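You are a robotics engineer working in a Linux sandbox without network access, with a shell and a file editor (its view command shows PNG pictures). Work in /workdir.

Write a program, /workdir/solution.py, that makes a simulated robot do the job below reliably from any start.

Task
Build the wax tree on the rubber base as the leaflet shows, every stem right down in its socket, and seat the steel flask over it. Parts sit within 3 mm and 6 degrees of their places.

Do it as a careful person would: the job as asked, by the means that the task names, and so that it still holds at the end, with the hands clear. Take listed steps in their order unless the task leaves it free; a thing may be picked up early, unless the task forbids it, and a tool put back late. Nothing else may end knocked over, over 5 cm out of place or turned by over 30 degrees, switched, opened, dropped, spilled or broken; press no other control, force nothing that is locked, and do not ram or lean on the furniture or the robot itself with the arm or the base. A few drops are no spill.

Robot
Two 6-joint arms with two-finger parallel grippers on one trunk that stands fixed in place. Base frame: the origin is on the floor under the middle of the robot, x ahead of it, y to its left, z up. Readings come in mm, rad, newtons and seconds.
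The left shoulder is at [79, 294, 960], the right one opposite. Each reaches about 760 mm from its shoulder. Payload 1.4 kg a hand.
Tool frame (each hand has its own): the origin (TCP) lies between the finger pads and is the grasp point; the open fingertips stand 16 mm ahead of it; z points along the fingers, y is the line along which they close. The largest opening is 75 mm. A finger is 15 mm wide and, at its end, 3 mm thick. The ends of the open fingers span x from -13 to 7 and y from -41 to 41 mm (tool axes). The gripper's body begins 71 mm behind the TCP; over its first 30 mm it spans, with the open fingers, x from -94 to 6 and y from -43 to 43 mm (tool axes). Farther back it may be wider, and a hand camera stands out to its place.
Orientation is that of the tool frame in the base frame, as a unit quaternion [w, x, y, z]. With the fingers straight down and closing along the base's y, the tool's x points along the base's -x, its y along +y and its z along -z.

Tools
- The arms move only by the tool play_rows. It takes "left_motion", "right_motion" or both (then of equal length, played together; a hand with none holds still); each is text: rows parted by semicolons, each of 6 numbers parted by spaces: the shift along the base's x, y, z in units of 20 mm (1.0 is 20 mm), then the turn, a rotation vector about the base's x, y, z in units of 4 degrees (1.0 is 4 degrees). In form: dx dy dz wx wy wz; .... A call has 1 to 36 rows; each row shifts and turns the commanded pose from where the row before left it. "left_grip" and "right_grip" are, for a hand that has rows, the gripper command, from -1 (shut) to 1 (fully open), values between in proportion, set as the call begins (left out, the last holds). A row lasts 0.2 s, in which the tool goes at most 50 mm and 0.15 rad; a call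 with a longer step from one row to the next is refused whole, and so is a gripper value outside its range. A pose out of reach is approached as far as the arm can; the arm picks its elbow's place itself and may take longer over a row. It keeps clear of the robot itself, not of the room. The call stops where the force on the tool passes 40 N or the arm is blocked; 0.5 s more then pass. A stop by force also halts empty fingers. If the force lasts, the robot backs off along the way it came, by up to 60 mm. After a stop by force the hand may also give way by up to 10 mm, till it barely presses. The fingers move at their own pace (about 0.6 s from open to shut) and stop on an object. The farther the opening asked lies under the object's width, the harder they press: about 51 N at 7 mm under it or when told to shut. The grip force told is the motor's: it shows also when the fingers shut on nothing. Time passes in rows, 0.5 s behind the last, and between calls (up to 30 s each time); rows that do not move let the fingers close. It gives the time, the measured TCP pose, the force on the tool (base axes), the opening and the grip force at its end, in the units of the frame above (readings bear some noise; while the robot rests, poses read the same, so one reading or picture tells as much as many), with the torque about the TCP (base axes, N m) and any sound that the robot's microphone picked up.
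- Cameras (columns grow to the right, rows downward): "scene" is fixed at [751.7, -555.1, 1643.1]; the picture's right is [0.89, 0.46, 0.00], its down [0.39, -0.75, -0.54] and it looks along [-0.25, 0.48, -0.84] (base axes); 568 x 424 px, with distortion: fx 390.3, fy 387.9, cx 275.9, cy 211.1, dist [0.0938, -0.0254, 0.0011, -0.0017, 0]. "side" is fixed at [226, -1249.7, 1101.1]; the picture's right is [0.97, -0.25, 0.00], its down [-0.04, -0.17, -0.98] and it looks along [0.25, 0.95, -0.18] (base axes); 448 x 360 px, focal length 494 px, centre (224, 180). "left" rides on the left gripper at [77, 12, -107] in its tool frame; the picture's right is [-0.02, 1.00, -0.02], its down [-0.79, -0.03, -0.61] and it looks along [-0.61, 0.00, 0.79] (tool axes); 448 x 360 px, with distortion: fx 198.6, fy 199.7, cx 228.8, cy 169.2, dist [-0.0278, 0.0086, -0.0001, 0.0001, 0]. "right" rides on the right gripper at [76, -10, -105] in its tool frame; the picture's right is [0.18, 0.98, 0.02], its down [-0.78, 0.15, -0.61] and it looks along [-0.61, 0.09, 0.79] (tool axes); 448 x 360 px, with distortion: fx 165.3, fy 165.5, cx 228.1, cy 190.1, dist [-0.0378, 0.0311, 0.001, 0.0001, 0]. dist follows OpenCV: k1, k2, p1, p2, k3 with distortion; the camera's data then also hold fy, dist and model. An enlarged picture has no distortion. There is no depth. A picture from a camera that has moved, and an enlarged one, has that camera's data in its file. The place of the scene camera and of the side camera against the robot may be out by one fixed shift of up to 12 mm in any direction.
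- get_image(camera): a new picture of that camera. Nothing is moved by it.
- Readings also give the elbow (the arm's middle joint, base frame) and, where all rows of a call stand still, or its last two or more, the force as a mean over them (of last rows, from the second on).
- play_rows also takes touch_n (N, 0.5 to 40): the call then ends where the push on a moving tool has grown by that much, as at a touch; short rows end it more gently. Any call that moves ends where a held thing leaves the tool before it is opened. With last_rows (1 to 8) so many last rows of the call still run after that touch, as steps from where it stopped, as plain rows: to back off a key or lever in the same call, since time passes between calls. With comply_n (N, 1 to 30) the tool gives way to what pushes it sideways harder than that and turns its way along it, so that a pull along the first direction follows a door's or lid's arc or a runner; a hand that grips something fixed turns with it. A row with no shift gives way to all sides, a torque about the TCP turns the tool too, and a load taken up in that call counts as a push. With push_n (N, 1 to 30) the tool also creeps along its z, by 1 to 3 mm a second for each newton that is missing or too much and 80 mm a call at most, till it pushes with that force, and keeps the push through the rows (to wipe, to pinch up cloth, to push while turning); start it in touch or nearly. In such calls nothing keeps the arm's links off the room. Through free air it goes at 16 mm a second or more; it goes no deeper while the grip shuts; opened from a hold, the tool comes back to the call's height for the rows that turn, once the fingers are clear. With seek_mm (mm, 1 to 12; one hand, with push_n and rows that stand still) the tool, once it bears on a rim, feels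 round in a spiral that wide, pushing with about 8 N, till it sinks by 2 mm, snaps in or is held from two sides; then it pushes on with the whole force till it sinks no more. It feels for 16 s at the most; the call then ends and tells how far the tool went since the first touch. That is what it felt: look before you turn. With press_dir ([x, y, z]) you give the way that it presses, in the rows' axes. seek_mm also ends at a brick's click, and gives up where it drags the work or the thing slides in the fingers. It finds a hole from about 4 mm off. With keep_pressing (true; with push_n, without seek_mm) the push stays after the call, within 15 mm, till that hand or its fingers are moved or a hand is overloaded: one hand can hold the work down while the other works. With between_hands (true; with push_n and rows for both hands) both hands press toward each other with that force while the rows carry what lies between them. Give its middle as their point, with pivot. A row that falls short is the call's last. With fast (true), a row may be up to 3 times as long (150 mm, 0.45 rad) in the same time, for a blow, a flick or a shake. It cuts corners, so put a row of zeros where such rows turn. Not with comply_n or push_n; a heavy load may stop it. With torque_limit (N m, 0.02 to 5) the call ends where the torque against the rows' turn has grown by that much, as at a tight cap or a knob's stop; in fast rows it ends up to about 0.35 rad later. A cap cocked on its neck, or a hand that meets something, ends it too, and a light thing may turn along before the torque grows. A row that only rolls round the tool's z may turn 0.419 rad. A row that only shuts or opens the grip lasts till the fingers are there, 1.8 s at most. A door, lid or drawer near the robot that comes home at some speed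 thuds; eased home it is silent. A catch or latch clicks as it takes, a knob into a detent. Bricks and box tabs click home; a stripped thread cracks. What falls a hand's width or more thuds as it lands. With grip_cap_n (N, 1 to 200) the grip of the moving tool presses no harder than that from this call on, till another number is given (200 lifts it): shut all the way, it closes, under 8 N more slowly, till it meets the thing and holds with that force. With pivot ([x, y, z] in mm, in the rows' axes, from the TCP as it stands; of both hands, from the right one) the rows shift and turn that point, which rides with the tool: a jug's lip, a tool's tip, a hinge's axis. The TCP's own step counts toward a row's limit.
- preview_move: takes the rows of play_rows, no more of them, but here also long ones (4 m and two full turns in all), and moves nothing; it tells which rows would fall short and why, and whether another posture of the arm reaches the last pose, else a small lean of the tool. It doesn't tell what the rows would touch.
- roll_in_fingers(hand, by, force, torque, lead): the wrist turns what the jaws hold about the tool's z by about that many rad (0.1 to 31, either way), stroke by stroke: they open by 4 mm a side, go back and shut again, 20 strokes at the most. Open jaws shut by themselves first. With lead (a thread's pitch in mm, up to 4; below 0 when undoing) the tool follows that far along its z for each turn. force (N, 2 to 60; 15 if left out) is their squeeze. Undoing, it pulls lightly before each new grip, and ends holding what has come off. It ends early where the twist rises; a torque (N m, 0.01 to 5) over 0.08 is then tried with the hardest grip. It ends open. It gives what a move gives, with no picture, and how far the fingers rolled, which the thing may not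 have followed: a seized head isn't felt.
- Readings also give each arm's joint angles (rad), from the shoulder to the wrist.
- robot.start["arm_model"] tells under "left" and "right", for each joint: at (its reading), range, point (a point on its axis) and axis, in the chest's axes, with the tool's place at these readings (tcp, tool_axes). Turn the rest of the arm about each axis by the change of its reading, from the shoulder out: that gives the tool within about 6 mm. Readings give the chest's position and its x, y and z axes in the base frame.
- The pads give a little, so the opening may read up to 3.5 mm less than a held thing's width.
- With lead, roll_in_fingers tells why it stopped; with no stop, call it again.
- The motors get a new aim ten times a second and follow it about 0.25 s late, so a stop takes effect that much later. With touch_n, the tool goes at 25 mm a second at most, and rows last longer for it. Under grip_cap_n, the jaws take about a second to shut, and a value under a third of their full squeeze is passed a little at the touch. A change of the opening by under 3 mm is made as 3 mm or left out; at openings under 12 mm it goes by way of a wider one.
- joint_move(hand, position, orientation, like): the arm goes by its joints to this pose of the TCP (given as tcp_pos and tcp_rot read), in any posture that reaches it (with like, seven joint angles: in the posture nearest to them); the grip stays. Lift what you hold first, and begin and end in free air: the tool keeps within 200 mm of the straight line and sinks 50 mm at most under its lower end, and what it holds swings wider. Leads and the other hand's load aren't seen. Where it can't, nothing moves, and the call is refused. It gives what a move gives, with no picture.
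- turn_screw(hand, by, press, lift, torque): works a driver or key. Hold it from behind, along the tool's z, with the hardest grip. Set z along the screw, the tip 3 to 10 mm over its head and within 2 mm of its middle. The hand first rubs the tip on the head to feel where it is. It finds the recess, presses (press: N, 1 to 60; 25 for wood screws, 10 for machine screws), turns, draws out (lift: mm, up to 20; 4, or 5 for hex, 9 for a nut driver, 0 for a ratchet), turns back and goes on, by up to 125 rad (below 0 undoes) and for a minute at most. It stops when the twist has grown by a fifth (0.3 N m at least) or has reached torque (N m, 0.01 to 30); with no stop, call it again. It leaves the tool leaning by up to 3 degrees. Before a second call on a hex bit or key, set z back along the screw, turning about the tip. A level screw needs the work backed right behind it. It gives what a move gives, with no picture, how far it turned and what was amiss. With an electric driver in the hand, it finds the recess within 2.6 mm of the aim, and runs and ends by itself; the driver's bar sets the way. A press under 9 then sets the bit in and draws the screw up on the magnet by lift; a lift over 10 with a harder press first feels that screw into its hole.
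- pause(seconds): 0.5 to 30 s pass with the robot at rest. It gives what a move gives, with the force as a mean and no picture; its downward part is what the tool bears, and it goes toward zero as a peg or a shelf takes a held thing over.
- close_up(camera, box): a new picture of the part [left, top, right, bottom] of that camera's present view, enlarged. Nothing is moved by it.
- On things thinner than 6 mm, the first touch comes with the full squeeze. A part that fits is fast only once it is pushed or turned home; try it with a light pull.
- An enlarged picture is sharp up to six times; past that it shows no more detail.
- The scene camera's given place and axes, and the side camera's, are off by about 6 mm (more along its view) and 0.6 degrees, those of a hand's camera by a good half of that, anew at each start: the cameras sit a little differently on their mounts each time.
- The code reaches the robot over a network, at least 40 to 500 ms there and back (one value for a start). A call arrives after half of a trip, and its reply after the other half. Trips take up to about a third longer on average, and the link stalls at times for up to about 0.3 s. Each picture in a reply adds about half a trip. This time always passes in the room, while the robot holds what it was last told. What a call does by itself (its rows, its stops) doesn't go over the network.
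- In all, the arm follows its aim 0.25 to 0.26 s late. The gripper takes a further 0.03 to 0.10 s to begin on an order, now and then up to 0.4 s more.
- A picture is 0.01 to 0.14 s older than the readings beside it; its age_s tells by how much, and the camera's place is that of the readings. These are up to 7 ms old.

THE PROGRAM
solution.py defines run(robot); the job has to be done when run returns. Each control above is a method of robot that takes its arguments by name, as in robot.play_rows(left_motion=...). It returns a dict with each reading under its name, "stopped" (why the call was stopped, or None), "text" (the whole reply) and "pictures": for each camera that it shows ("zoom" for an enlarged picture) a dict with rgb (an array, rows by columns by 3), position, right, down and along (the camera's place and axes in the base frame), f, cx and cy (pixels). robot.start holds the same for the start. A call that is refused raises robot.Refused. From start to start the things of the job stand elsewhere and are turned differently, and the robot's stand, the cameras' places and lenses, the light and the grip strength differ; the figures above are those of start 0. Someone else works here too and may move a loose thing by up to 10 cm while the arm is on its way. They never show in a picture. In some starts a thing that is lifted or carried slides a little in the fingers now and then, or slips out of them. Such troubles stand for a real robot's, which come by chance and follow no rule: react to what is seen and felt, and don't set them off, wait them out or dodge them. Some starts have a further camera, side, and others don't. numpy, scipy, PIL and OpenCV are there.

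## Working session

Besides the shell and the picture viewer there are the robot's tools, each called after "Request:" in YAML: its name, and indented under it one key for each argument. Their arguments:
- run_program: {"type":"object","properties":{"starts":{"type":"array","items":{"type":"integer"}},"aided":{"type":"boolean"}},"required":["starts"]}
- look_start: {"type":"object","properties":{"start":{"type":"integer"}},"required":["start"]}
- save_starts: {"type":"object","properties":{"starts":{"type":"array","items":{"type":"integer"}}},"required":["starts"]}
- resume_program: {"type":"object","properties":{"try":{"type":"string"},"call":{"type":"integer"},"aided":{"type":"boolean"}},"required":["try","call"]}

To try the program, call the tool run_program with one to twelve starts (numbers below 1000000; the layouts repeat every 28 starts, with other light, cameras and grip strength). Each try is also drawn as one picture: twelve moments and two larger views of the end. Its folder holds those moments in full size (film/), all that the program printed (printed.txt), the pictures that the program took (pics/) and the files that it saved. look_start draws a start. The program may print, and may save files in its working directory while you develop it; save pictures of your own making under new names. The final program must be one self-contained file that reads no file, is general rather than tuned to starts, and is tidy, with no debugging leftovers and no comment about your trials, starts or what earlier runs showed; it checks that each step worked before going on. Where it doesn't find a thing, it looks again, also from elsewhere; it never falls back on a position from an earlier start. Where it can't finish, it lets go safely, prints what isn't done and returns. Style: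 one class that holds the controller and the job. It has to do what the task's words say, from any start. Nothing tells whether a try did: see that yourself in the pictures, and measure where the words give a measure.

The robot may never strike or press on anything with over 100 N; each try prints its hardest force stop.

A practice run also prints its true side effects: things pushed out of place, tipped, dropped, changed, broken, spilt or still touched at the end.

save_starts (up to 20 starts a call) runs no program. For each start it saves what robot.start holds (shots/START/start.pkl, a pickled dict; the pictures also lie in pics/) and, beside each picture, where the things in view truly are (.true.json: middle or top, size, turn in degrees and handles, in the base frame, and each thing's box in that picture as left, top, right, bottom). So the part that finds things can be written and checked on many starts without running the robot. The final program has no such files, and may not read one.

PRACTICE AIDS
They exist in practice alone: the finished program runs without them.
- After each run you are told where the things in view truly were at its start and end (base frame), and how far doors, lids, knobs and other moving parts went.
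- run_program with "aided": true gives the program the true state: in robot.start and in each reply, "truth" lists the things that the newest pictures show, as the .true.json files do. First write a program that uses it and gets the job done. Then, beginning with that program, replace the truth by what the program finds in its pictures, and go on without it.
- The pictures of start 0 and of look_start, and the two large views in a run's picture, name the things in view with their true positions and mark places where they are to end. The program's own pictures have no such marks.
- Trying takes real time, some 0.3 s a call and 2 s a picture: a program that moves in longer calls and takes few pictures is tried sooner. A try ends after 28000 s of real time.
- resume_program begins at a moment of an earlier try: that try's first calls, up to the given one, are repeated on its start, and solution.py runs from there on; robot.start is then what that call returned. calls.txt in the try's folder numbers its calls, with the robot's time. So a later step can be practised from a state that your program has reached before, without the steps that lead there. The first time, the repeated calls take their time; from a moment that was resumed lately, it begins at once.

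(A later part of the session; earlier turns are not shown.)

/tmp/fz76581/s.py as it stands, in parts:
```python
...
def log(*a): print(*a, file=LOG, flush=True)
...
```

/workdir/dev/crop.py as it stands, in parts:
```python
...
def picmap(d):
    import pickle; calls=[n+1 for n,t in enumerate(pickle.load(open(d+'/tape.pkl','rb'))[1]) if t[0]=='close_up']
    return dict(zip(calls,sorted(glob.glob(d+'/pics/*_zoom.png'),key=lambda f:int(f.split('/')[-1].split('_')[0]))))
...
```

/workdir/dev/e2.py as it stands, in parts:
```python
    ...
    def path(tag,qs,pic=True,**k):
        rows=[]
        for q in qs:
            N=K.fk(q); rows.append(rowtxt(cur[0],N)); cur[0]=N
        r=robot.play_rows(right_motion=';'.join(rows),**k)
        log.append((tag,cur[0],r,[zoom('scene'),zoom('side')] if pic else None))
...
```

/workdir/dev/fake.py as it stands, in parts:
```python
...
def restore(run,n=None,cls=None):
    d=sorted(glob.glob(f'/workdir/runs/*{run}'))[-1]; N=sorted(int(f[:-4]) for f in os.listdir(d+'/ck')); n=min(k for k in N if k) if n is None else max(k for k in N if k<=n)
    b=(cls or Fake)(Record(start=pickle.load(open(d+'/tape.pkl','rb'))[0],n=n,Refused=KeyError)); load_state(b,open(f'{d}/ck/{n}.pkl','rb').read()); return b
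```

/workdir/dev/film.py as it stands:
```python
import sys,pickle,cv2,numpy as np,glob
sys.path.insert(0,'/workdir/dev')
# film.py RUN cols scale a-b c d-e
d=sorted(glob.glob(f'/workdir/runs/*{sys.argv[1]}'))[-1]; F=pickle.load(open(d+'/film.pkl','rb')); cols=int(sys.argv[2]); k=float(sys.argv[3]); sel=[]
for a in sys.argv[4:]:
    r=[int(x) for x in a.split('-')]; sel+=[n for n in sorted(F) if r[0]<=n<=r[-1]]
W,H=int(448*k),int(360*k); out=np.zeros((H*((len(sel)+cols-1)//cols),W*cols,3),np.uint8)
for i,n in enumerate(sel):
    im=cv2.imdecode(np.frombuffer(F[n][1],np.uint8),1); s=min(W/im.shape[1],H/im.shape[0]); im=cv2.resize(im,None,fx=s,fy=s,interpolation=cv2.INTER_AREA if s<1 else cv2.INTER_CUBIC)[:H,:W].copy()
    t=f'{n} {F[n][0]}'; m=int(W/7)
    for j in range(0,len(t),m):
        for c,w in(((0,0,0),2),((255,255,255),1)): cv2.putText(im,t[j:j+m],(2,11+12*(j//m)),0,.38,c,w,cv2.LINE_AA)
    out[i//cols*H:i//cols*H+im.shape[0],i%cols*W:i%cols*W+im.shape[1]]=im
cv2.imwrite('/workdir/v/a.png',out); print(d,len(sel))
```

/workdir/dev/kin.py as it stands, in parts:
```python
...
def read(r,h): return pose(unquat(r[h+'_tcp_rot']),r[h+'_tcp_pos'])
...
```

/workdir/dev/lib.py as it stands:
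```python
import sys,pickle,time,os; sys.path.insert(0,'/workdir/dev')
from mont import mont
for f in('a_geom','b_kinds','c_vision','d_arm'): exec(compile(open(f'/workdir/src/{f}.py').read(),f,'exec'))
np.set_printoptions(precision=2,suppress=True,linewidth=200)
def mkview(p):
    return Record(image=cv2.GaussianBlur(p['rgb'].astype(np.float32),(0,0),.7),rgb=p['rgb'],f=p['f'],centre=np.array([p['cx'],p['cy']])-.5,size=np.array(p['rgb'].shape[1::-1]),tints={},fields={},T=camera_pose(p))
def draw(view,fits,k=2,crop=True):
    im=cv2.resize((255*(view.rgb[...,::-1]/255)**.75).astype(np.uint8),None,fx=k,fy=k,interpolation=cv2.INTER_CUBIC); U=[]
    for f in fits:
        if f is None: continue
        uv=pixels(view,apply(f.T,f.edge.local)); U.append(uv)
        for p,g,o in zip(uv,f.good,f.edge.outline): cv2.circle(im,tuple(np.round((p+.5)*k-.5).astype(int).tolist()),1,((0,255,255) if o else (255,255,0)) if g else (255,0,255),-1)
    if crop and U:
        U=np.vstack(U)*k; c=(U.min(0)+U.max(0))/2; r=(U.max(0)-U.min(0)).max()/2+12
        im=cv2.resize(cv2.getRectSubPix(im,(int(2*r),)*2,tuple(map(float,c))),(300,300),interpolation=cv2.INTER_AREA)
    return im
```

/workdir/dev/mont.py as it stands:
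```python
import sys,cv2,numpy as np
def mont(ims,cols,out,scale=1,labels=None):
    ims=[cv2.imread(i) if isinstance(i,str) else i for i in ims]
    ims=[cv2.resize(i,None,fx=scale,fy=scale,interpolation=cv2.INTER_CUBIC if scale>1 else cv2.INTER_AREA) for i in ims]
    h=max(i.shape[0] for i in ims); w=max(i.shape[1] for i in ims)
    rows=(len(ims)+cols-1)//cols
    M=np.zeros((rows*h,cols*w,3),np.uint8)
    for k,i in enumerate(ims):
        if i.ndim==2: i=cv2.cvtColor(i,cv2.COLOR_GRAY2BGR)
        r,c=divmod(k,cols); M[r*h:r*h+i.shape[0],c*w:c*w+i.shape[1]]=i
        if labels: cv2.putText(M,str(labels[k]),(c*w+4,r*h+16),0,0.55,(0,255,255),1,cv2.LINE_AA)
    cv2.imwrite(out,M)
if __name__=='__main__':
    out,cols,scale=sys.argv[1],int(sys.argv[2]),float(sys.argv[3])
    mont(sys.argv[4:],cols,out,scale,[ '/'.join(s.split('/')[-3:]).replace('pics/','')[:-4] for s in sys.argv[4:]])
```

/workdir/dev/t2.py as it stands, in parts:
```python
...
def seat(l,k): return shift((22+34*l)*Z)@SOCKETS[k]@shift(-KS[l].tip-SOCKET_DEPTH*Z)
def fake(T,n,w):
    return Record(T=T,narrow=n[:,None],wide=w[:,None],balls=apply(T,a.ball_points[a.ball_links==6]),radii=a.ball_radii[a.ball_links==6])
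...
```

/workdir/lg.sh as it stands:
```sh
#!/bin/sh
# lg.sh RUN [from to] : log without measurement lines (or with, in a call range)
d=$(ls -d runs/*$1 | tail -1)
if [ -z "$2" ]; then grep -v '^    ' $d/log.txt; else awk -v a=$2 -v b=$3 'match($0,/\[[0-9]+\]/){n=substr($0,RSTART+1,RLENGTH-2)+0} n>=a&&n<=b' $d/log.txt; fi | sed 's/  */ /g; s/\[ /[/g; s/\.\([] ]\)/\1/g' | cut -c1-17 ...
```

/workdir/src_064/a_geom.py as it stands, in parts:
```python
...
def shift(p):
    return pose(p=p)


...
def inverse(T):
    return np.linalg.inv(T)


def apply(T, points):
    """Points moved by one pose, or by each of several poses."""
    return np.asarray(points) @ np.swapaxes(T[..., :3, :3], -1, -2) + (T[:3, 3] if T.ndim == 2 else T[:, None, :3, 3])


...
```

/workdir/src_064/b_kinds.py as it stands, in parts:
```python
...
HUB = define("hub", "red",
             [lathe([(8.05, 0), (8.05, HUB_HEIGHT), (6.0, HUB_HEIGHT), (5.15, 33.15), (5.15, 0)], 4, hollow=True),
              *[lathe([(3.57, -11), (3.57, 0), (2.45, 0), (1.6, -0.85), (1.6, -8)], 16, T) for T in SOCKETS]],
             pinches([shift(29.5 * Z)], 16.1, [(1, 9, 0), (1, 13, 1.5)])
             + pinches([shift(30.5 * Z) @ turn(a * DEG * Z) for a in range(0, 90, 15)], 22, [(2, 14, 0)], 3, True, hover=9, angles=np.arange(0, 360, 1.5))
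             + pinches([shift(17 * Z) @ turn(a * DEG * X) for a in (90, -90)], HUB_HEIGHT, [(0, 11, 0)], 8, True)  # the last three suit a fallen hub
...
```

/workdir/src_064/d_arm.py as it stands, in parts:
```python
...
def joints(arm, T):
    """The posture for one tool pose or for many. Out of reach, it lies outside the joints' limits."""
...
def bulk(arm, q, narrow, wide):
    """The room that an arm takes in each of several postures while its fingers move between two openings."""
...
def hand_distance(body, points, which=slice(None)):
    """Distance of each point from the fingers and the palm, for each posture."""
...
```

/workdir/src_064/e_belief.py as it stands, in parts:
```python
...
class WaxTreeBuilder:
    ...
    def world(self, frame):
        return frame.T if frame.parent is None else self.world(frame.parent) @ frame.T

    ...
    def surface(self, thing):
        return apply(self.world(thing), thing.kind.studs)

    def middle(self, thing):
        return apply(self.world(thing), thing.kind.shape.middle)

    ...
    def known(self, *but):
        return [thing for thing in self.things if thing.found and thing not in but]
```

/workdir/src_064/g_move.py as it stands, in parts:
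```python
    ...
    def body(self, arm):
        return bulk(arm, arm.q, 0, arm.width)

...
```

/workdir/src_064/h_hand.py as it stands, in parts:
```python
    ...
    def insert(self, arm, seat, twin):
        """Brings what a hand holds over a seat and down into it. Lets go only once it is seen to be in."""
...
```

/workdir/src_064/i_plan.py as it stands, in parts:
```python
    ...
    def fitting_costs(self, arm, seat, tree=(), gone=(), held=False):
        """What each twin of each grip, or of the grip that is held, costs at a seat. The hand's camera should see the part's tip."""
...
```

View /workdir/v/a.png

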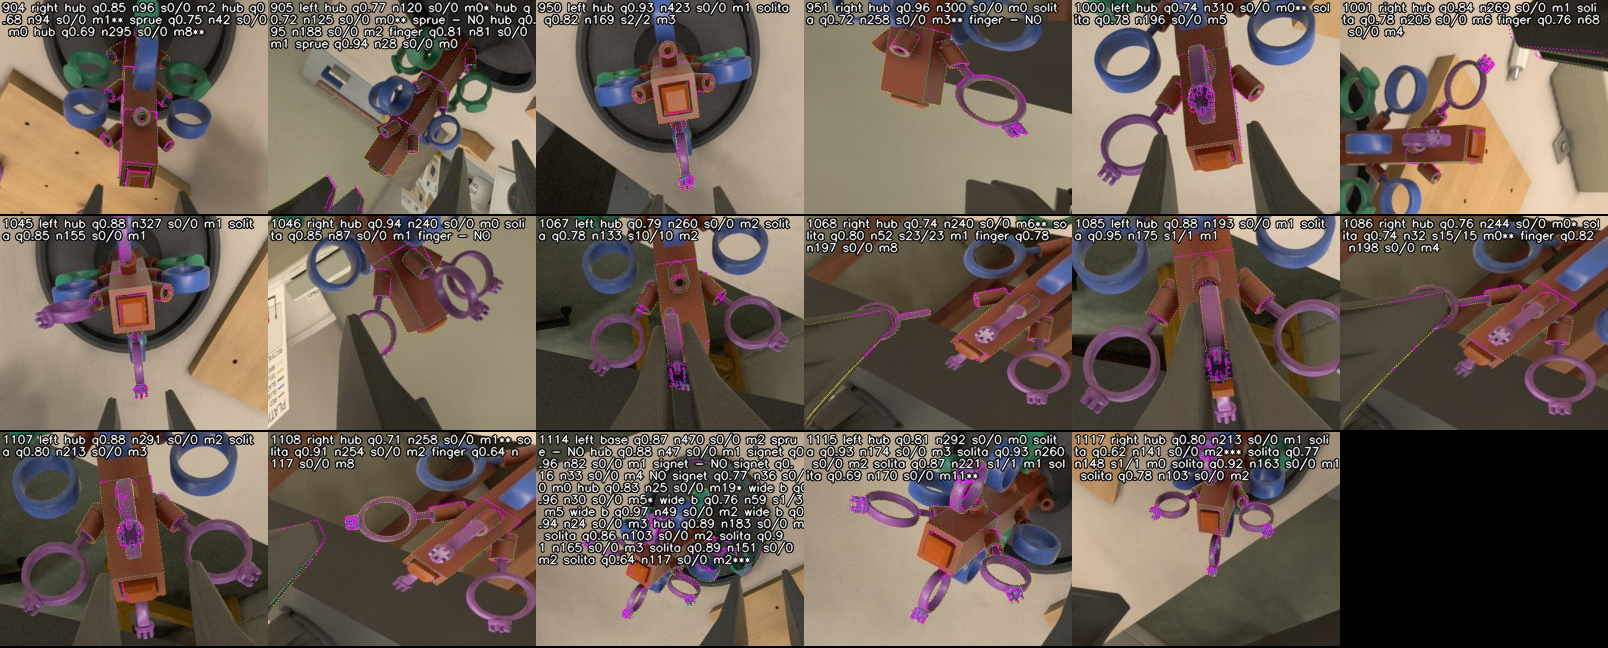

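```bash
cd /workdir && export OMP_NUM_THREADS=1 OPENBLAS_NUM_THREADS=1 && cat dev/crop.py | head -30; ./lg.sh 064_start139 1046 1066 | grep -v "^ \[" | cut -c1-110; cat > /tmp/c.py <<'E'
exec(open('/workdir/dev/fake.py').read())
b=restore('064_start139',1063); arm=b.arms[0]; t=arm.load; seat=t.bound_for
c=b.fitting_costs(arm,seat,held=True); print(c); tw=t.kind.twins[c.argmin()]
print(arm.mount[:3,3], inverse(t.T).round(2))
for h in (0,8,30):
    T=b.world(seat.parent)@seat.T@tw@shift(h*Z)@inverse(t.T); body=bulk(arm,joints(arm,T),arm.width,arm.width)
    for s in b.known():
        if s.seated and s.kind is not HUB:
            p=b.surface(s); d=(KDTree(p).query(body.balls[0])[0]-body.radii); hd=hand_distance(body,p).min()
            if min(d.min(),hd)<20: print(h,s.kind.name,d.argmin(),d.min().round(1),hd.round(1), apply(inverse(T@arm.mount),b.middle(s)).round())
E
python3 /tmp/c.py; python3 dev/film.py 064_start139 4 0.9 1068 1086 1090 1094
```

```text
import sys,glob,cv2,numpy as np
sys.path.insert(0,'/workdir/dev')
from mont import mont
def picmap(d):
    import pickle; calls=[n+1 for n,t in enumerate(pickle.load(open(d+'/tape.pkl','rb'))[1]) if t[0]=='close_up']
    return dict(zip(calls,sorted(glob.glob(d+'/pics/*_zoom.png'),key=lambda f:int(f.split('/')[-1].split('_')[0]))))
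if __name__=='__main__':
  # crop.py RUN cols gamma n:cx,cy,r ...   (n = call number)
  d=sorted(glob.glob(f'/workdir/runs/*{sys.argv[1]}'))[-1]; ims=[]; L=[]; M=picmap(d)
  for a in sys.argv[4:]:
    n,*b=a.split(':'); im=cv2.imread(M[int(n)])
    if b:
        x,y,r=map(int,b[0].split(',')); im=cv2.getRectSubPix(im,(2*r,2*r),(x,y)); im=cv2.resize(im,(440,440),interpolation=cv2.INTER_CUBIC)
    ims.append((255*(im/255)**float(sys.argv[3])).astype(np.uint8)); L.append(n)
  mont(ims,int(sys.argv[2]),'/workdir/v/a.png',1,L)
 fit [1046] [-0.2 -0.1 0.2] [-0.5 5.7 -0.3] F [-2 4 -1] lag [-1.5 -0.4 0.9]
 ck [1046]
costs [8] [8]
PICK solitaire [483 47 770] left 6.7 [-0 0 -1 2.5 0 13 ] pitch 90
 turn 3.17 0 3.17 0.91
 dock [1052] 0 [-8.8 -4.2 -39.8] [-2 1 -1] F [2 -1 2]
 dock [1055] 0.0 [5.1 6.8 11 ] [-1 2 0] F [-1 2 2]
 dock [1058] 0.0 [0.8 0.4 -1.4] [1 0 -0] F [1 0 0]
 closed 5.1 23.2
 in hand [1.6 -0.2 1.9 -1.4 2.4 -1.7]
 ck [1063]
 direct 2.8 passing inf relay inf
INSERT solitaire left [0.39 0.42 0.82]
[[3.22]
 [2.83]]
[  77.06    3.23 -106.65] [[-1.   -0.03 -0.04  0.94]
 [-0.03  1.    0.02 -0.18]
 [ 0.04  0.02 -1.   11.09]
 [ 0.    0.    0.    1.  ]]
0 sprue 17 107.2 11.8 [  2. -59. 177.]
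0 solitaire 17 111.1 18.3 [ 29. -18. 163.]
0 wide band 17 132.9 16.3 [  1. -55. 153.]
0 solitaire 17 110.0 18.3 [-17. -13. 164.]
8 sprue 17 115.0 15.6 [  1. -64. 183.]
/workdir/runs/064_start139 4
```

View /workdir/v/a.png

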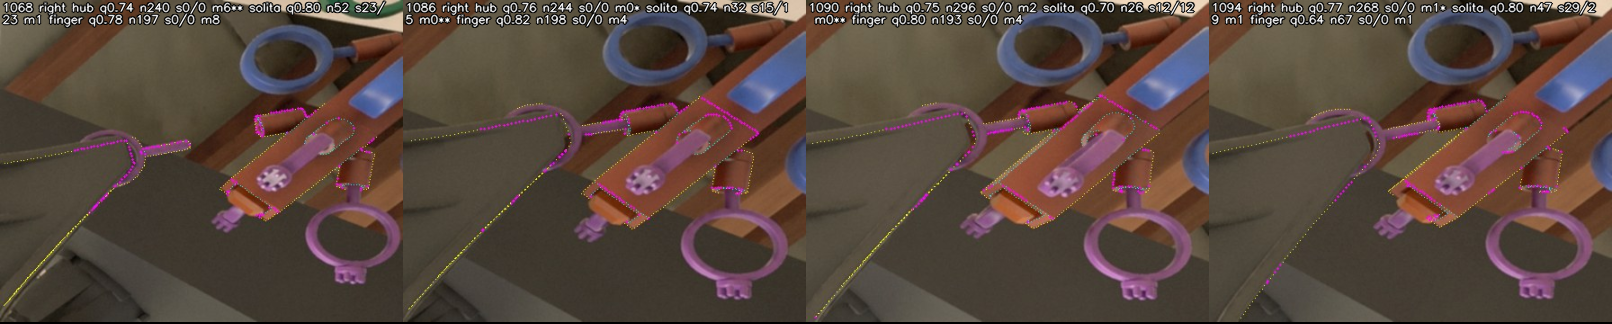

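```bash
cd /workdir; ./lg.sh 064_start139 1108 1136 | grep -v "dock" | cut -c1-80 | head -60; python3 dev/crop.py 064_start139 4 0.75 1068 1111 1113 1114 1115 1117 1123 1136 2>&1 | tail -1
```

```text
 [1108] right hub q0.71 n258 s0/0 m1** [3.5 0.4 1.2 -0.2 0 0.3]
 [1108] right solita q0.91 n254 s0/0 m2 [0.8 1.9 -0.8 -0.1 0.3 0.1]
 [1108] right finger q0.64 n117 s0/0 m8 [-0.8 1.1 2.6 0.6 4.1 0.4]
 fit [1108] [0.6 0.3 0.5] [-0.3 -5.8 -0.3] F [-1 0 -1] lag [0.6 1.4 -1.8]
 ck [1108]
 turn 14.93 0 14.93 6.94
 [1114] left base q0.87 n470 s0/0 m2 [2.1 4.5 -1.5 0.1 -0.3 -0.3]
 [1114] left sprue - NO 
 [1114] left hub q0.88 n47 s0/0 m1 [-0.2 0.1 0.2 0 -0.2 1.2]
 [1114] left signet q0.96 n82 s0/0 m1 [-0.8 -0.2 1.4 -0.5 -0.4 0.5]
 [1114] left signet - NO 
 [1114] left signet q0.16 n33 s0/0 m4 NO [-0.2 -4.8 -0.1 5 -1.7 0.8]
 [1114] left signet q0.77 n36 s0/0 m0 [-0 0.1 0 -0.1 -0.1 -0.1]
 [1114] left hub q0.83 n25 s0/0 m19* [-13.6 5.8 0.6 -1.2 -1.7 -0.1]
 [1114] left wide b q0.96 n30 s0/0 m5* [10.3 -3.4 -1.8 2.2 16 0.2]
 [1114] left wide b q0.76 n59 s1/3 m5 [-1.5 -5.9 0.9 0.5 -0.3 0.9]
 [1114] left wide b q0.97 n49 s0/0 m2 [-0.3 1.6 0.5 -1.3 -0.5 1.1]
 [1114] left wide b q0.94 n24 s0/0 m3 [1 -0.9 -0.2 -0.2 -0.1 -1.2]
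 [1114] left hub q0.89 n183 s0/0 m3 [-0.2 -0.6 -0.3 1.1 -0.8 0.4]
 [1114] left solita q0.86 n103 s0/0 m2 [-0.6 0.5 0.1 -0.2 0.2 0.8]
 [1114] left solita q0.91 n165 s0/0 m3 [0.9 0.2 -0.3 0.4 0.1 0.3]
 [1114] left solita q0.89 n151 s0/0 m2 [-0.1 -0.2 -0.5 0.1 0 0.1]
 [1114] left solita q0.64 n117 s0/0 m2*** [1.3 -0.2 1.7 -0.3 -1.1 -0 ]
 [1115] left hub q0.81 n292 s0/0 m0 [-0.1 -0.1 -0.7 0.1 -0.2 -0.1]
 [1115] left solita q0.93 n174 s0/0 m3 [-1.3 0.5 0.3 -0.2 0.2 0.8]
 [1115] left solita q0.93 n260 s0/0 m2 [0.8 0.3 -0.3 0.4 -0 0.2]
 [1115] left solita q0.87 n221 s1/1 m1 [0.1 -0.2 0.2 -0.2 0.1 0.1]
 [1115] left solita q0.69 n170 s0/0 m11** [1.8 0.1 3.4 0.2 0 -0.2]
 [1117] right hub q0.80 n213 s0/0 m1 [1.7 -2.9 0.2 -0.2 -0.3 0.3]
 [1117] right solita q0.62 n141 s0/0 m2*** [-1.8 -1.1 4.8 -1.2 -0.6 1.7]
 [1117] right solita q0.77 n148 s1/1 m0 [-0.6 -0.1 0.2 0.8 -0.3 -0.8]
 [1117] right solita q0.92 n163 s0/0 m1 [0.1 0.4 0.4 -0.4 -0.2 0.2]
 [1117] right solita q0.78 n103 s0/0 m2 [0 0.5 1 -0.2 0.1 -0.2]
 tree solitaire 2.0 0.0 [-0.3 -0.2 -0 -1.6 4.9 2.7]
 tree solitaire 2.0 0.0 [-0.6 0 0.3 1.1 6.1 -0.3]
 tree solitaire 2.0 0.0 [0.5 0 0.4 -0.5 -5.8 -0.2]
 tree solitaire 2.0 0.0 [0.3 -0.3 1.1 -1.1 -4.1 0.2]
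 ck [1117]
costs [3] [3]
PICK flask [501 -451 818] right 2 [-0.6 -0 -0.8 89 -49 112.2] pitch 50
 [1122] right flask q0.82 n388 s0/0 m2 [1.9 -2.4 0.6 -0.4 -0.7 -0.6]
 [1123] left flask q0.93 n246 s0/0 m4 [0.3 -5.3 -0.6 0 -0.4 -0.2]
 [1125] right flask q0.83 n367 s0/0 m0 [-0.1 -1.2 0.3 -0.1 0.1 -0 ]
 [1126] left flask q0.91 n253 s0/0 m2 [0.2 -2.6 -0.4 -0 -0 -0 ]
 closed 3.7 56.8
 [1130] right flask q0.85 n365 s0/0 m7 [-0.3 3.4 -0.4 -0.1 -0.7 -2 ]
 [1131] left flask q0.91 n249 s0/0 m1 [-1.5 -1.1 -1.4 -0.1 0.3 0.6]
 in hand [-1.6 -0.9 0 -0.5 0.7 -1.2]
 ck [1131]
 direct 1.5 passing inf relay inf
INSERT flask right [0 -0 1]
 [1135] right base - NO 
 [1135] right flask q0.91 n396 s0/0 m8 [1.8 -1.8 -1.8 -0.5 -0.6 -0.1]
 [1136] left base q0.90 n236 s0/0 m1 [-3 0.8 -0.6 0.3 0.4 0 ]
 [1136] left flask q0.86 n263 s0/0 m1 [0.8 -1.4 -0.8 -0.1 0.4 -0.1]
 fit [1136] [-7.5 2.2 152.7] [0.1 2.2 -1.5] F [-2 -2 -7] lag [3.1 0 -0.2]
KeyError: 1111
```

```bash
cd /workdir && python3 - <<'E'
import sys; sys.path.insert(0,'dev')
from crop import picmap
print([n for n in picmap('runs/064_start139') if 1100<n<1137])
import pickle
T=pickle.load(open('runs/064_start139/tape.pkl','rb'))[1]
for n in range(1104,1114): print(n,T[n-1][0],{k:(len(v.split(';')) if 'motion' in k else v) for k,v in T[n-1][1].items()},[T[n-1][2].get(a+'_tcp_pos') for a in ('left','right')])
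E
python3 dev/crop.py 064_start139 4 0.75 1068 1112 1114 1136 2>&1 | tail -1
```

```text
[1102, 1103, 1107, 1108, 1112, 1113, 1114, 1115, 1117, 1122, 1123, 1125, 1126, 1130, 1131, 1135, 1136]
1104 play_rows {'left_motion': 2} [[351.1, 35.2, 872.7], [579.2, -108.5, 995.9]]
1105 play_rows {'left_motion': 2, 'left_grip': -0.5173333333333333} [[350.9, 35.5, 872.6], [579.2, -108.5, 995.9]]
1106 play_rows {'left_motion': 11} [[365.2, 50.1, 904.0], [579.2, -108.5, 995.9]]
1107 close_up {'camera': 'left', 'box': [192, 106, 275, 173]} [None, None]
1108 close_up {'camera': 'right', 'box': [339, 141, 413, 201]} [None, None]
1109 play_rows {'right_motion': 36} [[365.2, 50.1, 904.0], [306.3, -137.3, 968.7]]
1110 play_rows {'right_motion': 2} [[365.2, 50.1, 904.0], [305.8, -137.7, 968.3]]
1111 play_rows {'left_motion': 34} [[344.4, 102.1, 914.9], [305.8, -137.7, 968.3]]
1112 close_up {'camera': 'left', 'box': [106, 97, 228, 196]} [None, None]
1113 close_up {'camera': 'right', 'box': [301, 100, 395, 176]} [None, None]
```

View /workdir/v/a.png

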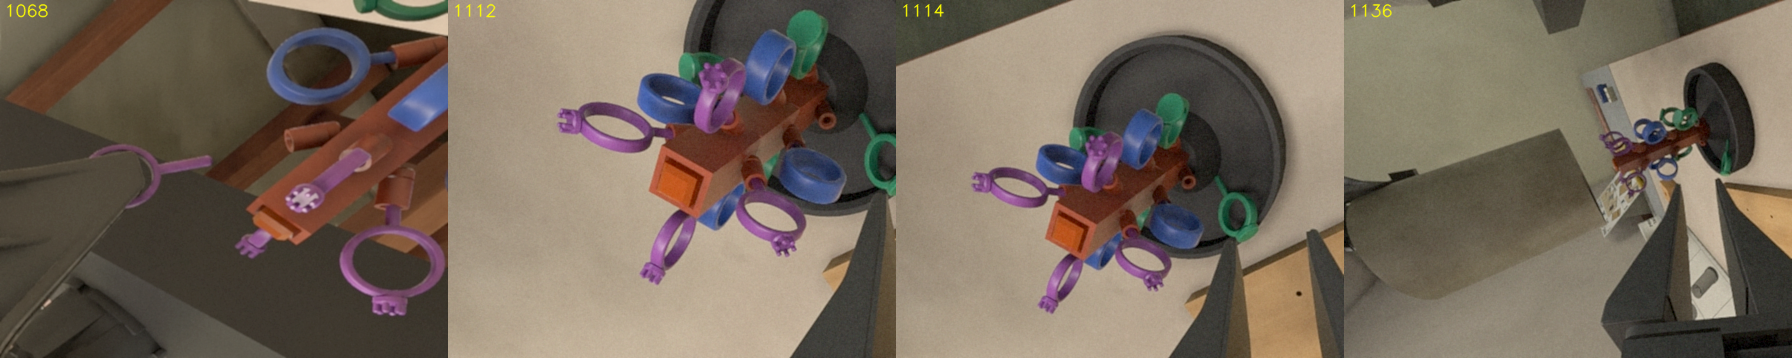

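```bash
cd /workdir && cat src/g_move.py
```

```text
    # ------------------------------------------------------------ keeping clear

    def body(self, arm):
        return bulk(arm, arm.q, 0, arm.width)

    def is_laden(self, arm):
        """Whether an arm carries something that makes it sag and has to stay upright."""
        return bool(arm.load) and arm.load.kind in BULKY

    def obstacles(self, *but):
        """Points on all that stands on the bench, part by part."""
        return [self.surface(thing) for thing in self.known(*but, *[arm.load for arm in self.arms])]

    def headroom(self, points):
        """Height of points over the bench and the holders."""
        tops = self.clutter[cells(points)]
        return points[..., 2] - self.bench.T[2, 3] - np.where(tops < LEVELS[2], tops, RACK_HEIGHT)

    def dip(self, points, radii=0):
        """How deep each set of points reaches into room where something might stand. Few things are tall, so it counts less high up."""
        height = points[..., 2] - self.bench.T[2, 3]
        return ((self.clutter[cells(points)] + radii - height) * np.minimum(np.exp(1 - height / 90), 1)).max(-1, initial=0)

    def clearance(self, body, obstacles, rival=None):
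        """For each posture of an arm: its distance from what is known, and how deep it dips into what is not."""
        hand = hand_studs(body)
        room = np.minimum((self.headroom(hand) + GRAZE).min(1), (self.headroom(body.balls) - body.radii).min(1) - 3)
        room = np.minimum(room, trunk_distance(body))
        if rival:
            room = np.minimum(room, arms_distance(body, rival))
            obstacles = obstacles + list(hand_studs(rival))
        for points in obstacles:
            middle = points.mean(0)
            near = hand_distance(body, [middle])[:, 0] < np.linalg.norm(points - middle, axis=1).max() + np.where(room > 0, 30, -np.inf)
            room[near] = np.minimum(room[near], hand_distance(body, points, near).min(1))
        if obstacles:
            room = np.minimum(room, arm_distance(body, np.vstack(obstacles)) - 5)
        return room, np.maximum(self.dip(hand[:, GRAZE == 0]), self.dip(body.balls, body.radii))

    def route(self, arm, q, rival=None):
        """A clear path to a posture, or None. If no plain way is clear, ways that swerve at random are tried."""
        obstacles, best = self.obstacles(), (np.inf, None)
        nearest = KDTree(np.vstack(obstacles + (list(hand_studs(rival)) if rival else []) + [np.zeros(3)]))
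        for swerve, height, drawn_in in itertools.product(np.linspace(0, 0.3, 1 if self.is_laden(arm) else 10), (0, 70, 120, 180, 250, 330), (0, 90, 250)):
            if drawn_in and best[0] < 25 or swerve and best[0] < np.inf:
                continue
            vias = [raised(arm, end + self.random.normal(0, swerve, 6), self.bench.T[2, 3] + height, drawn_in) for end in (arm.goal, q)]
            path = eased_path(arm, [arm.goal, *vias, q], TRAVEL_PACE)
            body = bulk(arm, path, arm.width, arm.width)
            room, dip = self.clearance(body, obstacles, rival)
            low = apply(body.T @ arm.load.T, arm.load.kind.studs) if arm.load else apply(body.T, [16 * Z])
            if arm.load:
                room = np.minimum(room, np.minimum(nearest.query(low, distance_upper_bound=60)[0] - (18 if self.is_laden(arm) else 4), self.headroom(low)).min(1))
            dip = np.maximum(dip, self.dip(low))
            cost = 0.1 * len(path) + np.sum(np.maximum(1 - room / 28, 0) ** 2) * 8 + dip.sum() / 15
            if room[-1] < -1.5 and not height + drawn_in + swerve: log("  END", room[-1].round(1), self.clearance(body, [])[0][-1].round(1), self.clearance(body, obstacles)[0][-1].round(1), rival and arms_distance(body, rival)[-1].round(1))  # DEV
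            if room.min() > min(8, room[0] - 1.5, max(room[-1], -14 * self.is_laden(arm)) - 1.5) and cost < best[0]:
                best = cost, path
        return best[1]

    # ------------------------------------------------------------ moving

    def play(self, arm, aims, **options):
        """Sends postures as rows. The robot rounds each row, so the sum of what was sent is kept."""
        rows = []
        for T in tool_at(arm, np.array(aims)):
            distance, angle = gap(arm.sent, T)
            for left in range(int(max(distance / 48, angle / 0.145)) + 1, 0, -1):
                step, spin = np.round((T[:3, 3] - arm.sent[:3, 3]) / left, 1), np.round(rotvec(T @ inverse(arm.sent)) / left, 3)
                arm.sent = pose((turn(spin) @ arm.sent)[:3, :3], arm.sent[:3, 3] + step)
                rows.append(" ".join(f"{value:.6f}" for value in np.r_[step / 20, spin / (4 * DEG)]))
        for first in range(0, len(rows), 36):
            reply = self.robot.play_rows(**{f"{arm.name}_motion": ";".join(rows[first:first + 36])}, **options)
            self.take_readings(reply)
            self.reply = reply  # DEV
            reason = reply["stopped"] or next((value for key, value in reply.items() if "out of reach" in key), None)
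            if reason:
                self.start_afresh(arm, reply)
                raise RuntimeError(f"the {arm.name} arm was stopped: {reason}")

    def start_afresh(self, arm, reply):
        """After a stop it is unknown how far the command had got, so it is set to where the arm is."""
        arm.sent = tool_pose(reply, arm.name)
        with contextlib.suppress(self.robot.Refused):
            self.take_readings(self.robot.joint_move(hand=arm.name, position=reply[f"{arm.name}_tcp_pos"], orientation=reply[f"{arm.name}_tcp_rot"],
                                                     like=reply[f"{arm.name}_joint angles"]))
        self.relax(arm)

    def relax(self, arm):
        """Makes the place where an arm has come to rest its goal, so that it presses on nothing."""
        arm.goal, arm.trim, arm.lead = arm.q, arm.read - arm.q, np.zeros(6)

    def follow(self, arm, postures, **options):
        """Moves through postures, one a row, leading each joint by as much as its friction holds it back."""
        if overreach(arm, np.array(postures)) > max(0.07, overreach(arm, arm.goal) + 0.03):
            raise RuntimeError(f"the {arm.name} arm does not reach that far")
        aims = []
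        for q in postures:
            friction = arm.friction * [1, stretch(arm, q) / stretch(arm, arm.home), 1, 1, 1, 1]
            arm.lead, arm.goal = np.clip(arm.lead + 4 * (q - arm.goal), -friction, friction), q
            aims.append(np.clip(q + arm.lead + arm.trim, arm.ends[0] + 0.015, arm.ends[1] - 0.015))
        self.play(arm, aims + aims[-1:], **options)

    def slide(self, arm, T, pace=4.0):
        self.follow(arm, straight_path(arm, tool_at(arm, arm.goal), T, pace))

    def wiggle(self, arm, about, radius, twist):
        """Spirals the tool out and in again round the z of a frame, twisting to and fro about it."""
        T, share = tool_at(arm, arm.goal), np.linspace(0, 1, 30)
        waves = np.sin(np.pi * share) ** 0.5 * np.array([np.cos(8 * np.pi * share), np.sin(8 * np.pi * share), np.sin(6 * np.pi * share)])
        self.follow(arm, [joints(arm, nudge(about, np.r_[radius * x, radius * y, 0, 0, 0, twist * z]) @ inverse(about) @ T) for x, y, z in waves.T])

    def set_opening(self, arm, width):
        self.follow(arm, [arm.goal], **{f"{arm.name}_grip": float(np.clip(width / 37.5 - 1, -1, 1))})

    def measure_friction(self, arm):
        """Comes to one posture from both sides: half the difference is what each joint's friction holds back."""
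        swing, stops = np.array([0.05, -0.05, 0.06, -0.06, -0.06, 0.06]), []
        self.follow(arm, np.linspace(arm.goal, arm.home, 5))
        for side in (1, -1, 1, -1):
            self.follow(arm, [arm.home + side * share * swing for share in (0.5, 1, 1, *np.linspace(1, 0, 8))])
            stops.append(side * arm.read)
        arm.friction = np.abs(np.mean(stops, axis=0))

    def take_post(self, arm, focus, across, distance=190, rival=None, groups=(), scenery=(), loads=()):
        """Moves a hand, clear of the other arm and of where its load will be, to where its camera has a good view of a point.

        Each group of points should show among the scenery, best when seen along across: a direction, or the axes of a plane.
        """
        q, eye = np.vstack([arm.goal, arm.lookouts.q]), np.concatenate([[self.world(arm.camera)], arm.lookouts.eye])
        seen = apply(inverse(eye), focus + 30 * np.vstack([np.eye(3), -np.eye(3)]))
        own = [prop(shape, pose()) for shape in (fingers(arm.width), fingers(0), PALM_SHAPE)] + [prop(thing.kind.shape, thing.T) for thing in self.carried_by(arm)]
        own = np.vstack([apply(inverse(arm.mount) @ item.T, item.shape.points)[item.shape.faces] for item in own])
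        sees = in_view(arm.camera.lens, seen, 0.03).all(1)
        sees[sees] = (first_hits(own, seen[sees].reshape(-1, 3)).reshape(-1, 6) == 0).all(1)
        sight = eye[:, :3, 3] - focus
        cost = np.abs(np.linalg.norm(sight, axis=1) - distance) / 130 + 12 * ~sees + 0.5 * np.abs(q - arm.goal) @ [1, 1, 0.6, 0.3, 0.3, 0.2]
        cost += 4 * (1 - np.linalg.norm(unit(sight) @ np.atleast_2d(across).T, axis=1))
        cost = self.vary(cost + self.snag_costs(eye) * (self.failures > 0))
        cost[0] -= 1
        shortlist = np.r_[np.argsort(cost)[:250], np.argsort(cost)[250::40]]
        room, dip = self.clearance(bulk(arm, q[shortlist], 0, 75), [*self.obstacles(), *loads], rival or self.body(arm.other))
        shortlist, cost = shortlist[room > 25], (cost[shortlist] + dip / 1.5 + 30 / np.maximum(room, 1))[room > 25]
        for points in groups:
            framed = in_view(arm.camera.lens, apply(inverse(eye[shortlist]), points), 0.05).mean(1)
            cost += 5 * (2 - framed - visible_share(points, eye[shortlist, :3, 3], scenery))
        for index in shortlist[np.argsort(cost)[:6]]:
            if index == 0:
                return
            path = self.route(arm, q[index], self.body(arm.other))
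            if path is not None:
                arm.trim = -arm.errors[0]
                return self.follow(arm, path)
        raise RuntimeError(f"the {arm.name} arm finds no way to make room")
```

```bash
cd /workdir && sed -n 1,200p src/f_look.py; ls runs/064_start139
```

```text
    # ------------------------------------------------------------ looking

    def photograph(self, camera, box, scale=1):
        reply = self.robot.close_up(camera=camera.name, box=[round(edge) for edge in box])
        return view_of(reply["pictures"]["zoom"], camera, scale)

    def zoom_on(self, camera, points, margin):
        """An enlarged picture of some points with a margin (mm) round them, or None if the camera misses them."""
        lens, seen = camera.lens, apply(inverse(self.world(camera)), points)
        seen = seen[in_view(lens, seen)]
        if len(seen) <= len(points) / 4:
            return None
        uv = pixels(lens, seen)
        size = np.ptp(uv, axis=0) + 2 * margin * lens.f / seen[:, 2].mean()
        half = np.clip((size / lens.size).max(), 1 / 6, 1) * lens.size / 2
        centre = np.clip((uv.min(0) + uv.max(0)) / 2, half, lens.size - half)
        return self.photograph(camera, np.r_[centre - half, centre + half])

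    def holders(self):
        return [prop(holder(thing.rest.holder), self.bench.T @ shift(thing.T[:3, 3] * [1, 1, 0]), "wood", thing)
                for thing in self.known() if thing.parent is self.bench and thing.rest.holder]

    def scenery(self, camera=None):
        """The parts and their holders; for a camera, also the arms. Only its own fingers are just where they are believed."""
        items = [prop(thing.kind.shape, self.world(thing), thing.kind.colour, thing) for thing in self.known()] + self.holders()
        for arm in self.arms if camera else ():
            items += self.arm_scenery(arm, arm.q, 0 if camera is arm.camera else 2.5)
        return items

    def scenery_round(self, focus):
        """What may hide a point on the bench or on the tree; small parts that are farther off count as balls."""
        items = [item for item in self.scenery() if not item.owner or item.owner.parent not in self.arms]
        return [item if item.radius > 30 or np.linalg.norm(item.middle - focus) < 70 else prop(BALL, pose(0.8 * item.radius * np.eye(3), item.middle))
                for item in items]

    def arm_scenery(self, arm, q, margin):
        body = bulk(arm, q, 0, 0)
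        return ([prop(fingers(arm.width, margin), body.T[0], "black", arm), prop(PALM_SHAPE, body.T[0], "black")]
                + [prop(BALL, pose(radius * np.eye(3), centre), "black") for centre, radius in zip(body.balls[0], body.radii)])

    def looks(self, thing):
        """As much of a part as shows where it is now."""
        return thing.rest.seen if thing.parent is self.bench else thing.kind

    def in_the_way(self, camera, frame, kind):
        items = [item for item in self.scenery(camera) + self.woodwork * (frame is self.base) if item.owner is not frame]
        middle = apply(self.world(frame), kind.shape.middle)
        return occluders(items, self.world(camera), middle, kind.shape.radius + 5, kind.colour.replace("grey", "black"))

    def shown(self, camera, thing):
        """The share of a part that is in a camera's view, with nothing known in front of it."""
        points = apply(self.relation(thing, camera)[0], thing.kind.studs)
        hidden = [first_hits(triangles, points) > 1 for triangles, _ in self.in_the_way(camera, thing, thing.kind)]
        return np.mean(in_view(camera.lens, points, 0.01) & ~np.any(hidden, axis=0))

    def measure(self, view, frame, kind, slack=0.12, least=0.6, stray=0):
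        """Fits a shape where it is expected in a picture and learns from that. Tells whether it was there.

        A small shape's size tells little of its distance, and a ring seen from the front little
        of its tilt; that is left to a second camera. stray is a covariance that widens the search.
        """
        guess, J = self.relation(frame, view.camera)
        size = 20 if kind.colour == "grey" else kind.shape.radius  # of the other hand's fingers only the ends are in view
        depth = np.outer(*2 * [np.r_[guess[:3, 3] @ guess[:3, :3], 0, 0, 0] / size])
        noise = spread(slack, 30 * slack / size) + 0.2 ** 2 * depth
        doubt = J @ self.doubt @ J.T + noise + stray
        noise += depth * (0.1 if kind.colour in ("black", "steel") else 2)
        if kind.stem > -np.inf and abs(unit(guess[:3, 3]) @ guess[:3, 1]) > 0.88:
            noise += spread(0, (8, 0, 8))
        others, before = self.in_the_way(view.camera, frame, kind), self.belief()
        fit = search_pose(view, kind, [guess], doubt, others)
        if fit and fit.quality < 0.75:
            self.learn(J, noise, fit.info, (np.linalg.inv(doubt) + fit.info) @ fit.twist)
            moved = self.in_the_way(view.camera, frame, kind)  # what hides the shape may be off along with it
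            self.return_to(before)
            fits = [fit_pose(view, kind, guess, doubt, *start) for start in ((moved, fit.twist), (others, 0 * fit.twist), (others, 0 * fit.twist, 20))]
            fit = max(filter(None, fits + [fit]), key=lambda fit: fit.quality)
        self.last_fit, self.last_doubt = fit, doubt  # DEV
        frame.proof = fit.proof if fit else 0
        if not fit or fit.quality < least or fit.support < 20 or fit.twist @ np.linalg.solve(doubt, fit.twist) > (50 if getattr(frame, "sure", True) else 18):
            return False
        self.learn(J, noise, fit.info, (np.linalg.inv(doubt) + fit.info) @ fit.twist)
        return True

    def is_new_side(self, camera, thing):
        """Whether a camera sees a part from another side than the one that it was found from."""
        return unit(self.world(camera)[:3, 3] - self.middle(thing)) @ unit(thing.witness - self.middle(thing)) < np.cos(15 * DEG)

    def track(self, view, thing):
        """Measures a part, allowing that it was moved if it fits badly where it was."""
        doubt = self.doubt.copy()
        for amount, least in ((0, 0.75), (4, 0.75), (0, 0.6), (2, 0.6)):
            self.unsettle(thing, amount)
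            if self.measure(view, thing, self.looks(thing), least=least):
                thing.sure |= self.is_new_side(view.camera, thing)
                return True
            self.doubt = doubt.copy()
        return False

    def picture_of(self, camera, things, *points):
        doubts = [J[:3] @ self.doubt @ J[:3].T for _, J in (self.relation(thing, camera) for thing in things)]
        return self.zoom_on(camera, np.vstack([*map(self.surface, things), *points]), 5 + 1.5 * np.sqrt(max(map(np.trace, doubts))))

    def look(self, camera, things):
        """Takes one picture of some things and tells for each whether it was seen where expected."""
        view = self.picture_of(camera, things)
        return np.array([bool(view) and self.track(view, thing) for thing in things])

    def watch(self, arm, things):
        """Looks at some things with the other hand's camera, and at a hand's fingers beside them.

        That tells how far the fingers are from a small part along their own camera's line of sight.
        """
        camera, shape = arm.other.camera, fingers(arm.width)
        if things[-1].kind in BULKY:
            return self.look(camera, things)
        view = self.picture_of(camera, things, apply(arm.T, shape.points[shape.points[:, 2] > -5]))
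        seen = [bool(view) and self.track(view, thing) for thing in things]
        if any(seen):
            coarse = view_of(view.picture, camera, np.clip(2.4 * self.relation(arm, camera)[0][2, 3] / view.f, 0.3, 1))
            sight = 4 * np.r_[unit(10 * Z - arm.camera.T[:3, 3]), 0, 0, 0]
            if self.measure(coarse, arm, Record(shape=shape, colour="grey", stem=-np.inf), 1.1, 0.58, np.outer(sight, sight)):
                seen = [was_seen or self.track(view, thing) for was_seen, thing in zip(seen, things)]
        return np.array(seen)

    def best_pose(self, thing, poses, marks):
        """Which of some poses of a part explains best how both hands' cameras show some parts. Those like the first are preferred."""
        points, scores = np.vstack([self.surface(mark) for mark in marks]), np.array([gap(T, poses[0])[1] for T in poses]) * (0.1 - 0.15 * len(marks))
        views = [self.zoom_on(arm.camera, points, 20) for arm in self.arms]
        for view, mark, (k, thing.T) in itertools.product(filter(None, views), marks, enumerate(poses)):
            fit = search_pose(view, self.looks(mark), [self.relation(mark, view.camera)[0]], spread(5, 4), self.in_the_way(view.camera, mark, mark.kind))
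            scores[k] += fit.score if fit else 0
        thing.T = poses[0]
        log("  turn", scores[0].round(2), scores.argmax(), scores.max().round(2), np.median(scores).round(2))  # DEV
        return poses[scores.argmax() if scores.max() > scores[0] + 0.1 else 0]

    def check_turn(self, thing):
        """Tries all turns of a part on the bench; the base is judged by the tree that it carries."""
        spot, tree = shift(thing.T[:3, 3]), self.carried_by(thing)[-5:]
        poses = [spot @ turn(yaw * Z) @ inverse(spot) @ thing.T for yaw in (np.arange(0, 360, 10) * DEG if tree else thing.rest.yaws)]
        if thing.kind in TIERS and thing.rest in thing.kind.falls:
            poses += [thing.T @ turn(angle * DEG * Y) for angle in range(15, 360, 15)]
        best = self.best_pose(thing, poses, tree or [thing])
        if best is not poses[0]:
            self.assume(thing, self.bench, best, thing.rest.doubt)

    def find_in_hand(self, arm):
        """Tries where a part may have slid to in the fingers. Tells whether it is seen there."""
        thing, pads = arm.load, shift(10 * Z)
        axes = [Y, X, Z, unit(X + Z), unit(X - Z)] if arm.grip.rough else [Y]
        poses = [thing.T] + [pads @ turn(angle * DEG * axis) @ inverse(pads) @ thing.T for axis in axes for angle in (-12, 12, -24, 24, -36, 36)]
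        if thing.kind in TIERS:
            pivot = pads if arm.grip.rough else shift(thing.T[:3, 3])
            poses += [pivot @ turn(angle * DEG * thing.T[:3, 1]) @ inverse(pivot) @ thing.T for angle in range(15, 360, 15)]
        best = self.best_pose(thing, poses, [thing])
        self.assume(thing, arm, best, spread((5, 1, 5), (3, 8, 3), best))
        return self.look(arm.camera, [thing])[0] | self.watch(arm, [thing])[0]

    def read_hole(self, camera):
        """Finds how the base is turned from the dark corners of its square hole. Tells whether they showed."""
        view = self.zoom_on(camera, self.surface(self.base), 8)
        if not view or not self.track(view, self.base):
            return False
        radius, angle = np.meshgrid((5.4, 5.8, 6.2, 6.6), np.arange(0, 360, 5) * DEG)
        ring = np.dstack([radius * np.cos(angle), radius * np.sin(angle), 0 * angle + BASE_HEIGHT])
        shade = cv2.remap(view.image.mean(2), pixels(view, apply(self.relation(self.base, camera)[0], ring)).astype(np.float32), None, cv2.INTER_CUBIC)
        wave = np.mean((shade - shade.mean()) * np.exp(4j * angle)) / (shade.std() + 1e-6)
        log("  hole", abs(wave), np.angle(wave) / 4 / DEG)  # DEV
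        if abs(wave) < 0.3:
            return False
        self.relabel(self.base, turn(np.angle(wave) / 4 * Z))
        self.loosen(self.base, spread(0, (0, 0, 2)))
        return self.track(view, self.base)

    def look_at_fingers(self, camera, arm):
        shape = fingers(arm.width)
        view = self.zoom_on(camera, apply(arm.T, shape.points[shape.points[:, 2] > -30]), 15)
        return bool(view) and self.measure(view, arm, Record(shape=shape, colour="black", stem=-np.inf), 0.5)

    # ------------------------------------------------------------ searching the bench

    def missing(self, kind):
        return [thing for thing in self.things if thing.kind is kind and not thing.found]

    def rests(self, kind):
        """The ways in which a missing part may lie. The sprue stands in its holder till it is handled."""
        fallen = kind is not BASE and any(thing.handled for thing in self.missing(kind))
        return kind.rests + kind.falls if fallen else kind.rests[kind is SPRUE:]

    def on_bench(self, view, uv, height):
        """Where the rays through some pixels come to a height over the bench."""
        eye = self.world(view.camera)
        ways = rays(view, uv) @ eye[:3, :3].T
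        return eye[:3, 3] + ways * (self.bench.T[2, 3] + height - eye[2, 3]) / np.minimum(ways[:, 2:], -1e-3)

    def within_reach(self, points):
        distance = np.min([np.linalg.norm((points - arm.foot)[..., :2], axis=-1) for arm in self.arms], axis=0)
        return (distance < 820) & (points[..., 0] > 150) & (np.abs(points[..., 1]) < 620)

    def spot_by_outline(self, view, kind):
arr.pkl
calls.txt
cases.pkl
ck
film
film.pkl
film.png
log.txt
meas.pkl
pics
printed.txt
solution.py
tape.pkl
```

```bash
cd /workdir && cat > dev/flask.py <<'E'
import glob,re,sys,numpy as np
for pat in sys.argv[1:]:
  out=[]
  for d in sorted(glob.glob(f'/workdir/runs/{pat}_start*')):
    s=open(d+'/log.txt').read()
    if 'INSERT flask' not in s: continue
    F=np.array([[float(x) for x in m.split()] for m in re.findall(r'  fit \[\d+\] \[([^\]]*)\]',s[s.index('INSERT flask'):])])
    a=np.hypot(F[:,0],F[:,1]); k=(F[:,2]<124)&(F[:,2]>13)
    out.append(f"{d.split('start')[1]}: n{len(F)} max {a[k].max():.0f} end {a[-1]:.1f} h {F[-1,2]:.1f} low {F[:2,2].min():.0f}")
  print(pat,' | '.join(out))
E
python3 dev/flask.py 049 050 057 060 064
```

```text
049 85: n12 max 2 end 0.1 h 0.6 low 133 | 86: n11 max 3 end 0.7 h -0.2 low 136 | 87: n10 max 1 end 0.4 h -0.0 low 140 | 88: n14 max 4 end 1.9 h 1.1 low 137 | 89: n12 max 3 end 2.0 h -0.1 low 136 | 90: n12 max 4 end 0.5 h -0.2 low 139 | 91: n11 max 2 end 0.1 h -0.4 low 138 | 95: n12 max 2 end 0.5 h 0.4 low 134 | 97: n12 max 3 end 0.4 h -0.9 low 133 | 99: n11 max 3 end 0.6 h 0.6 low 130
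050 100: n11 max 2 end 0.6 h 0.4 low 137 | 104: n12 max 2 end 0.5 h 0.1 low 132 | 106: n12 max 2 end 0.7 h -0.0 low 133 | 107: n12 max 2 end 0.4 h -0.0 low 135 | 111: n11 max 2 end 1.1 h -1.2 low 135 | 92: n10 max 3 end 0.5 h 0.1 low 138 | 94: n12 max 2 end 0.5 h 0.1 low 133 | 98: n11 max 3 end 0.2 h -0.0 low 135
057 112: n11 max 1 end 0.6 h -0.7 low 136 | 113: n11 max 5 end 0.6 h -0.6 low 135 | 114: n11 max 3 end 0.7 h -0.7 low 137 | 115: n11 max 3 end 0.7 h 0.3 low 138 | 129: n10 max 2 end 0.5 h -0.7 low 134 | 130: n20 max 3 end 0.6 h 0.1 low 131 | 131: n12 max 3 end 0.6 h -0.5 low 136 | 136: n16 max 9 end 0.7 h -0.1 low 131 | 137: n11 max 2 end 0.7 h -0.1 low 133 | 138: n10 max 3 end 0.6 h -0.3 low 134
060 116: n11 max 2 end 0.3 h -0.1 low 137 | 118: n11 max 2 end 0.6 h -0.5 low 133 | 120: n12 max 3 end 0.7 h -0.5 low 132 | 121: n13 max 2 end 0.3 h -0.6 low 136 | 122: n13 max 5 end 0.9 h 0.8 low 134 | 123: n11 max 2 end 0.5 h -0.1 low 134 | 125: n12 max 4 end 0.8 h -0.8 low 129
064 126: n12 max 3 end 0.6 h -0.6 low 133 | 127: n54 max 7 end 2.8 h 0.4 low 131 | 128: n11 max 4 end 1.0 h -0.0 low 134 | 132: n11 max 1 end 0.3 h 0.3 low 136 | 133: n12 max 2 end 0.4 h 0.2 low 137 | 134: n12 max 3 end 0.6 h -0.0 low 136 | 135: n11 max 3 end 0.3 h -0.2 low 134 | 139: n148 max 15 end 0.5 h -0.2 low 137 | 140: n12 max 2 end 0.7 h 0.0 low 134 | 47: n13 max 2 end 0.6 h -0.0 low 138
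```

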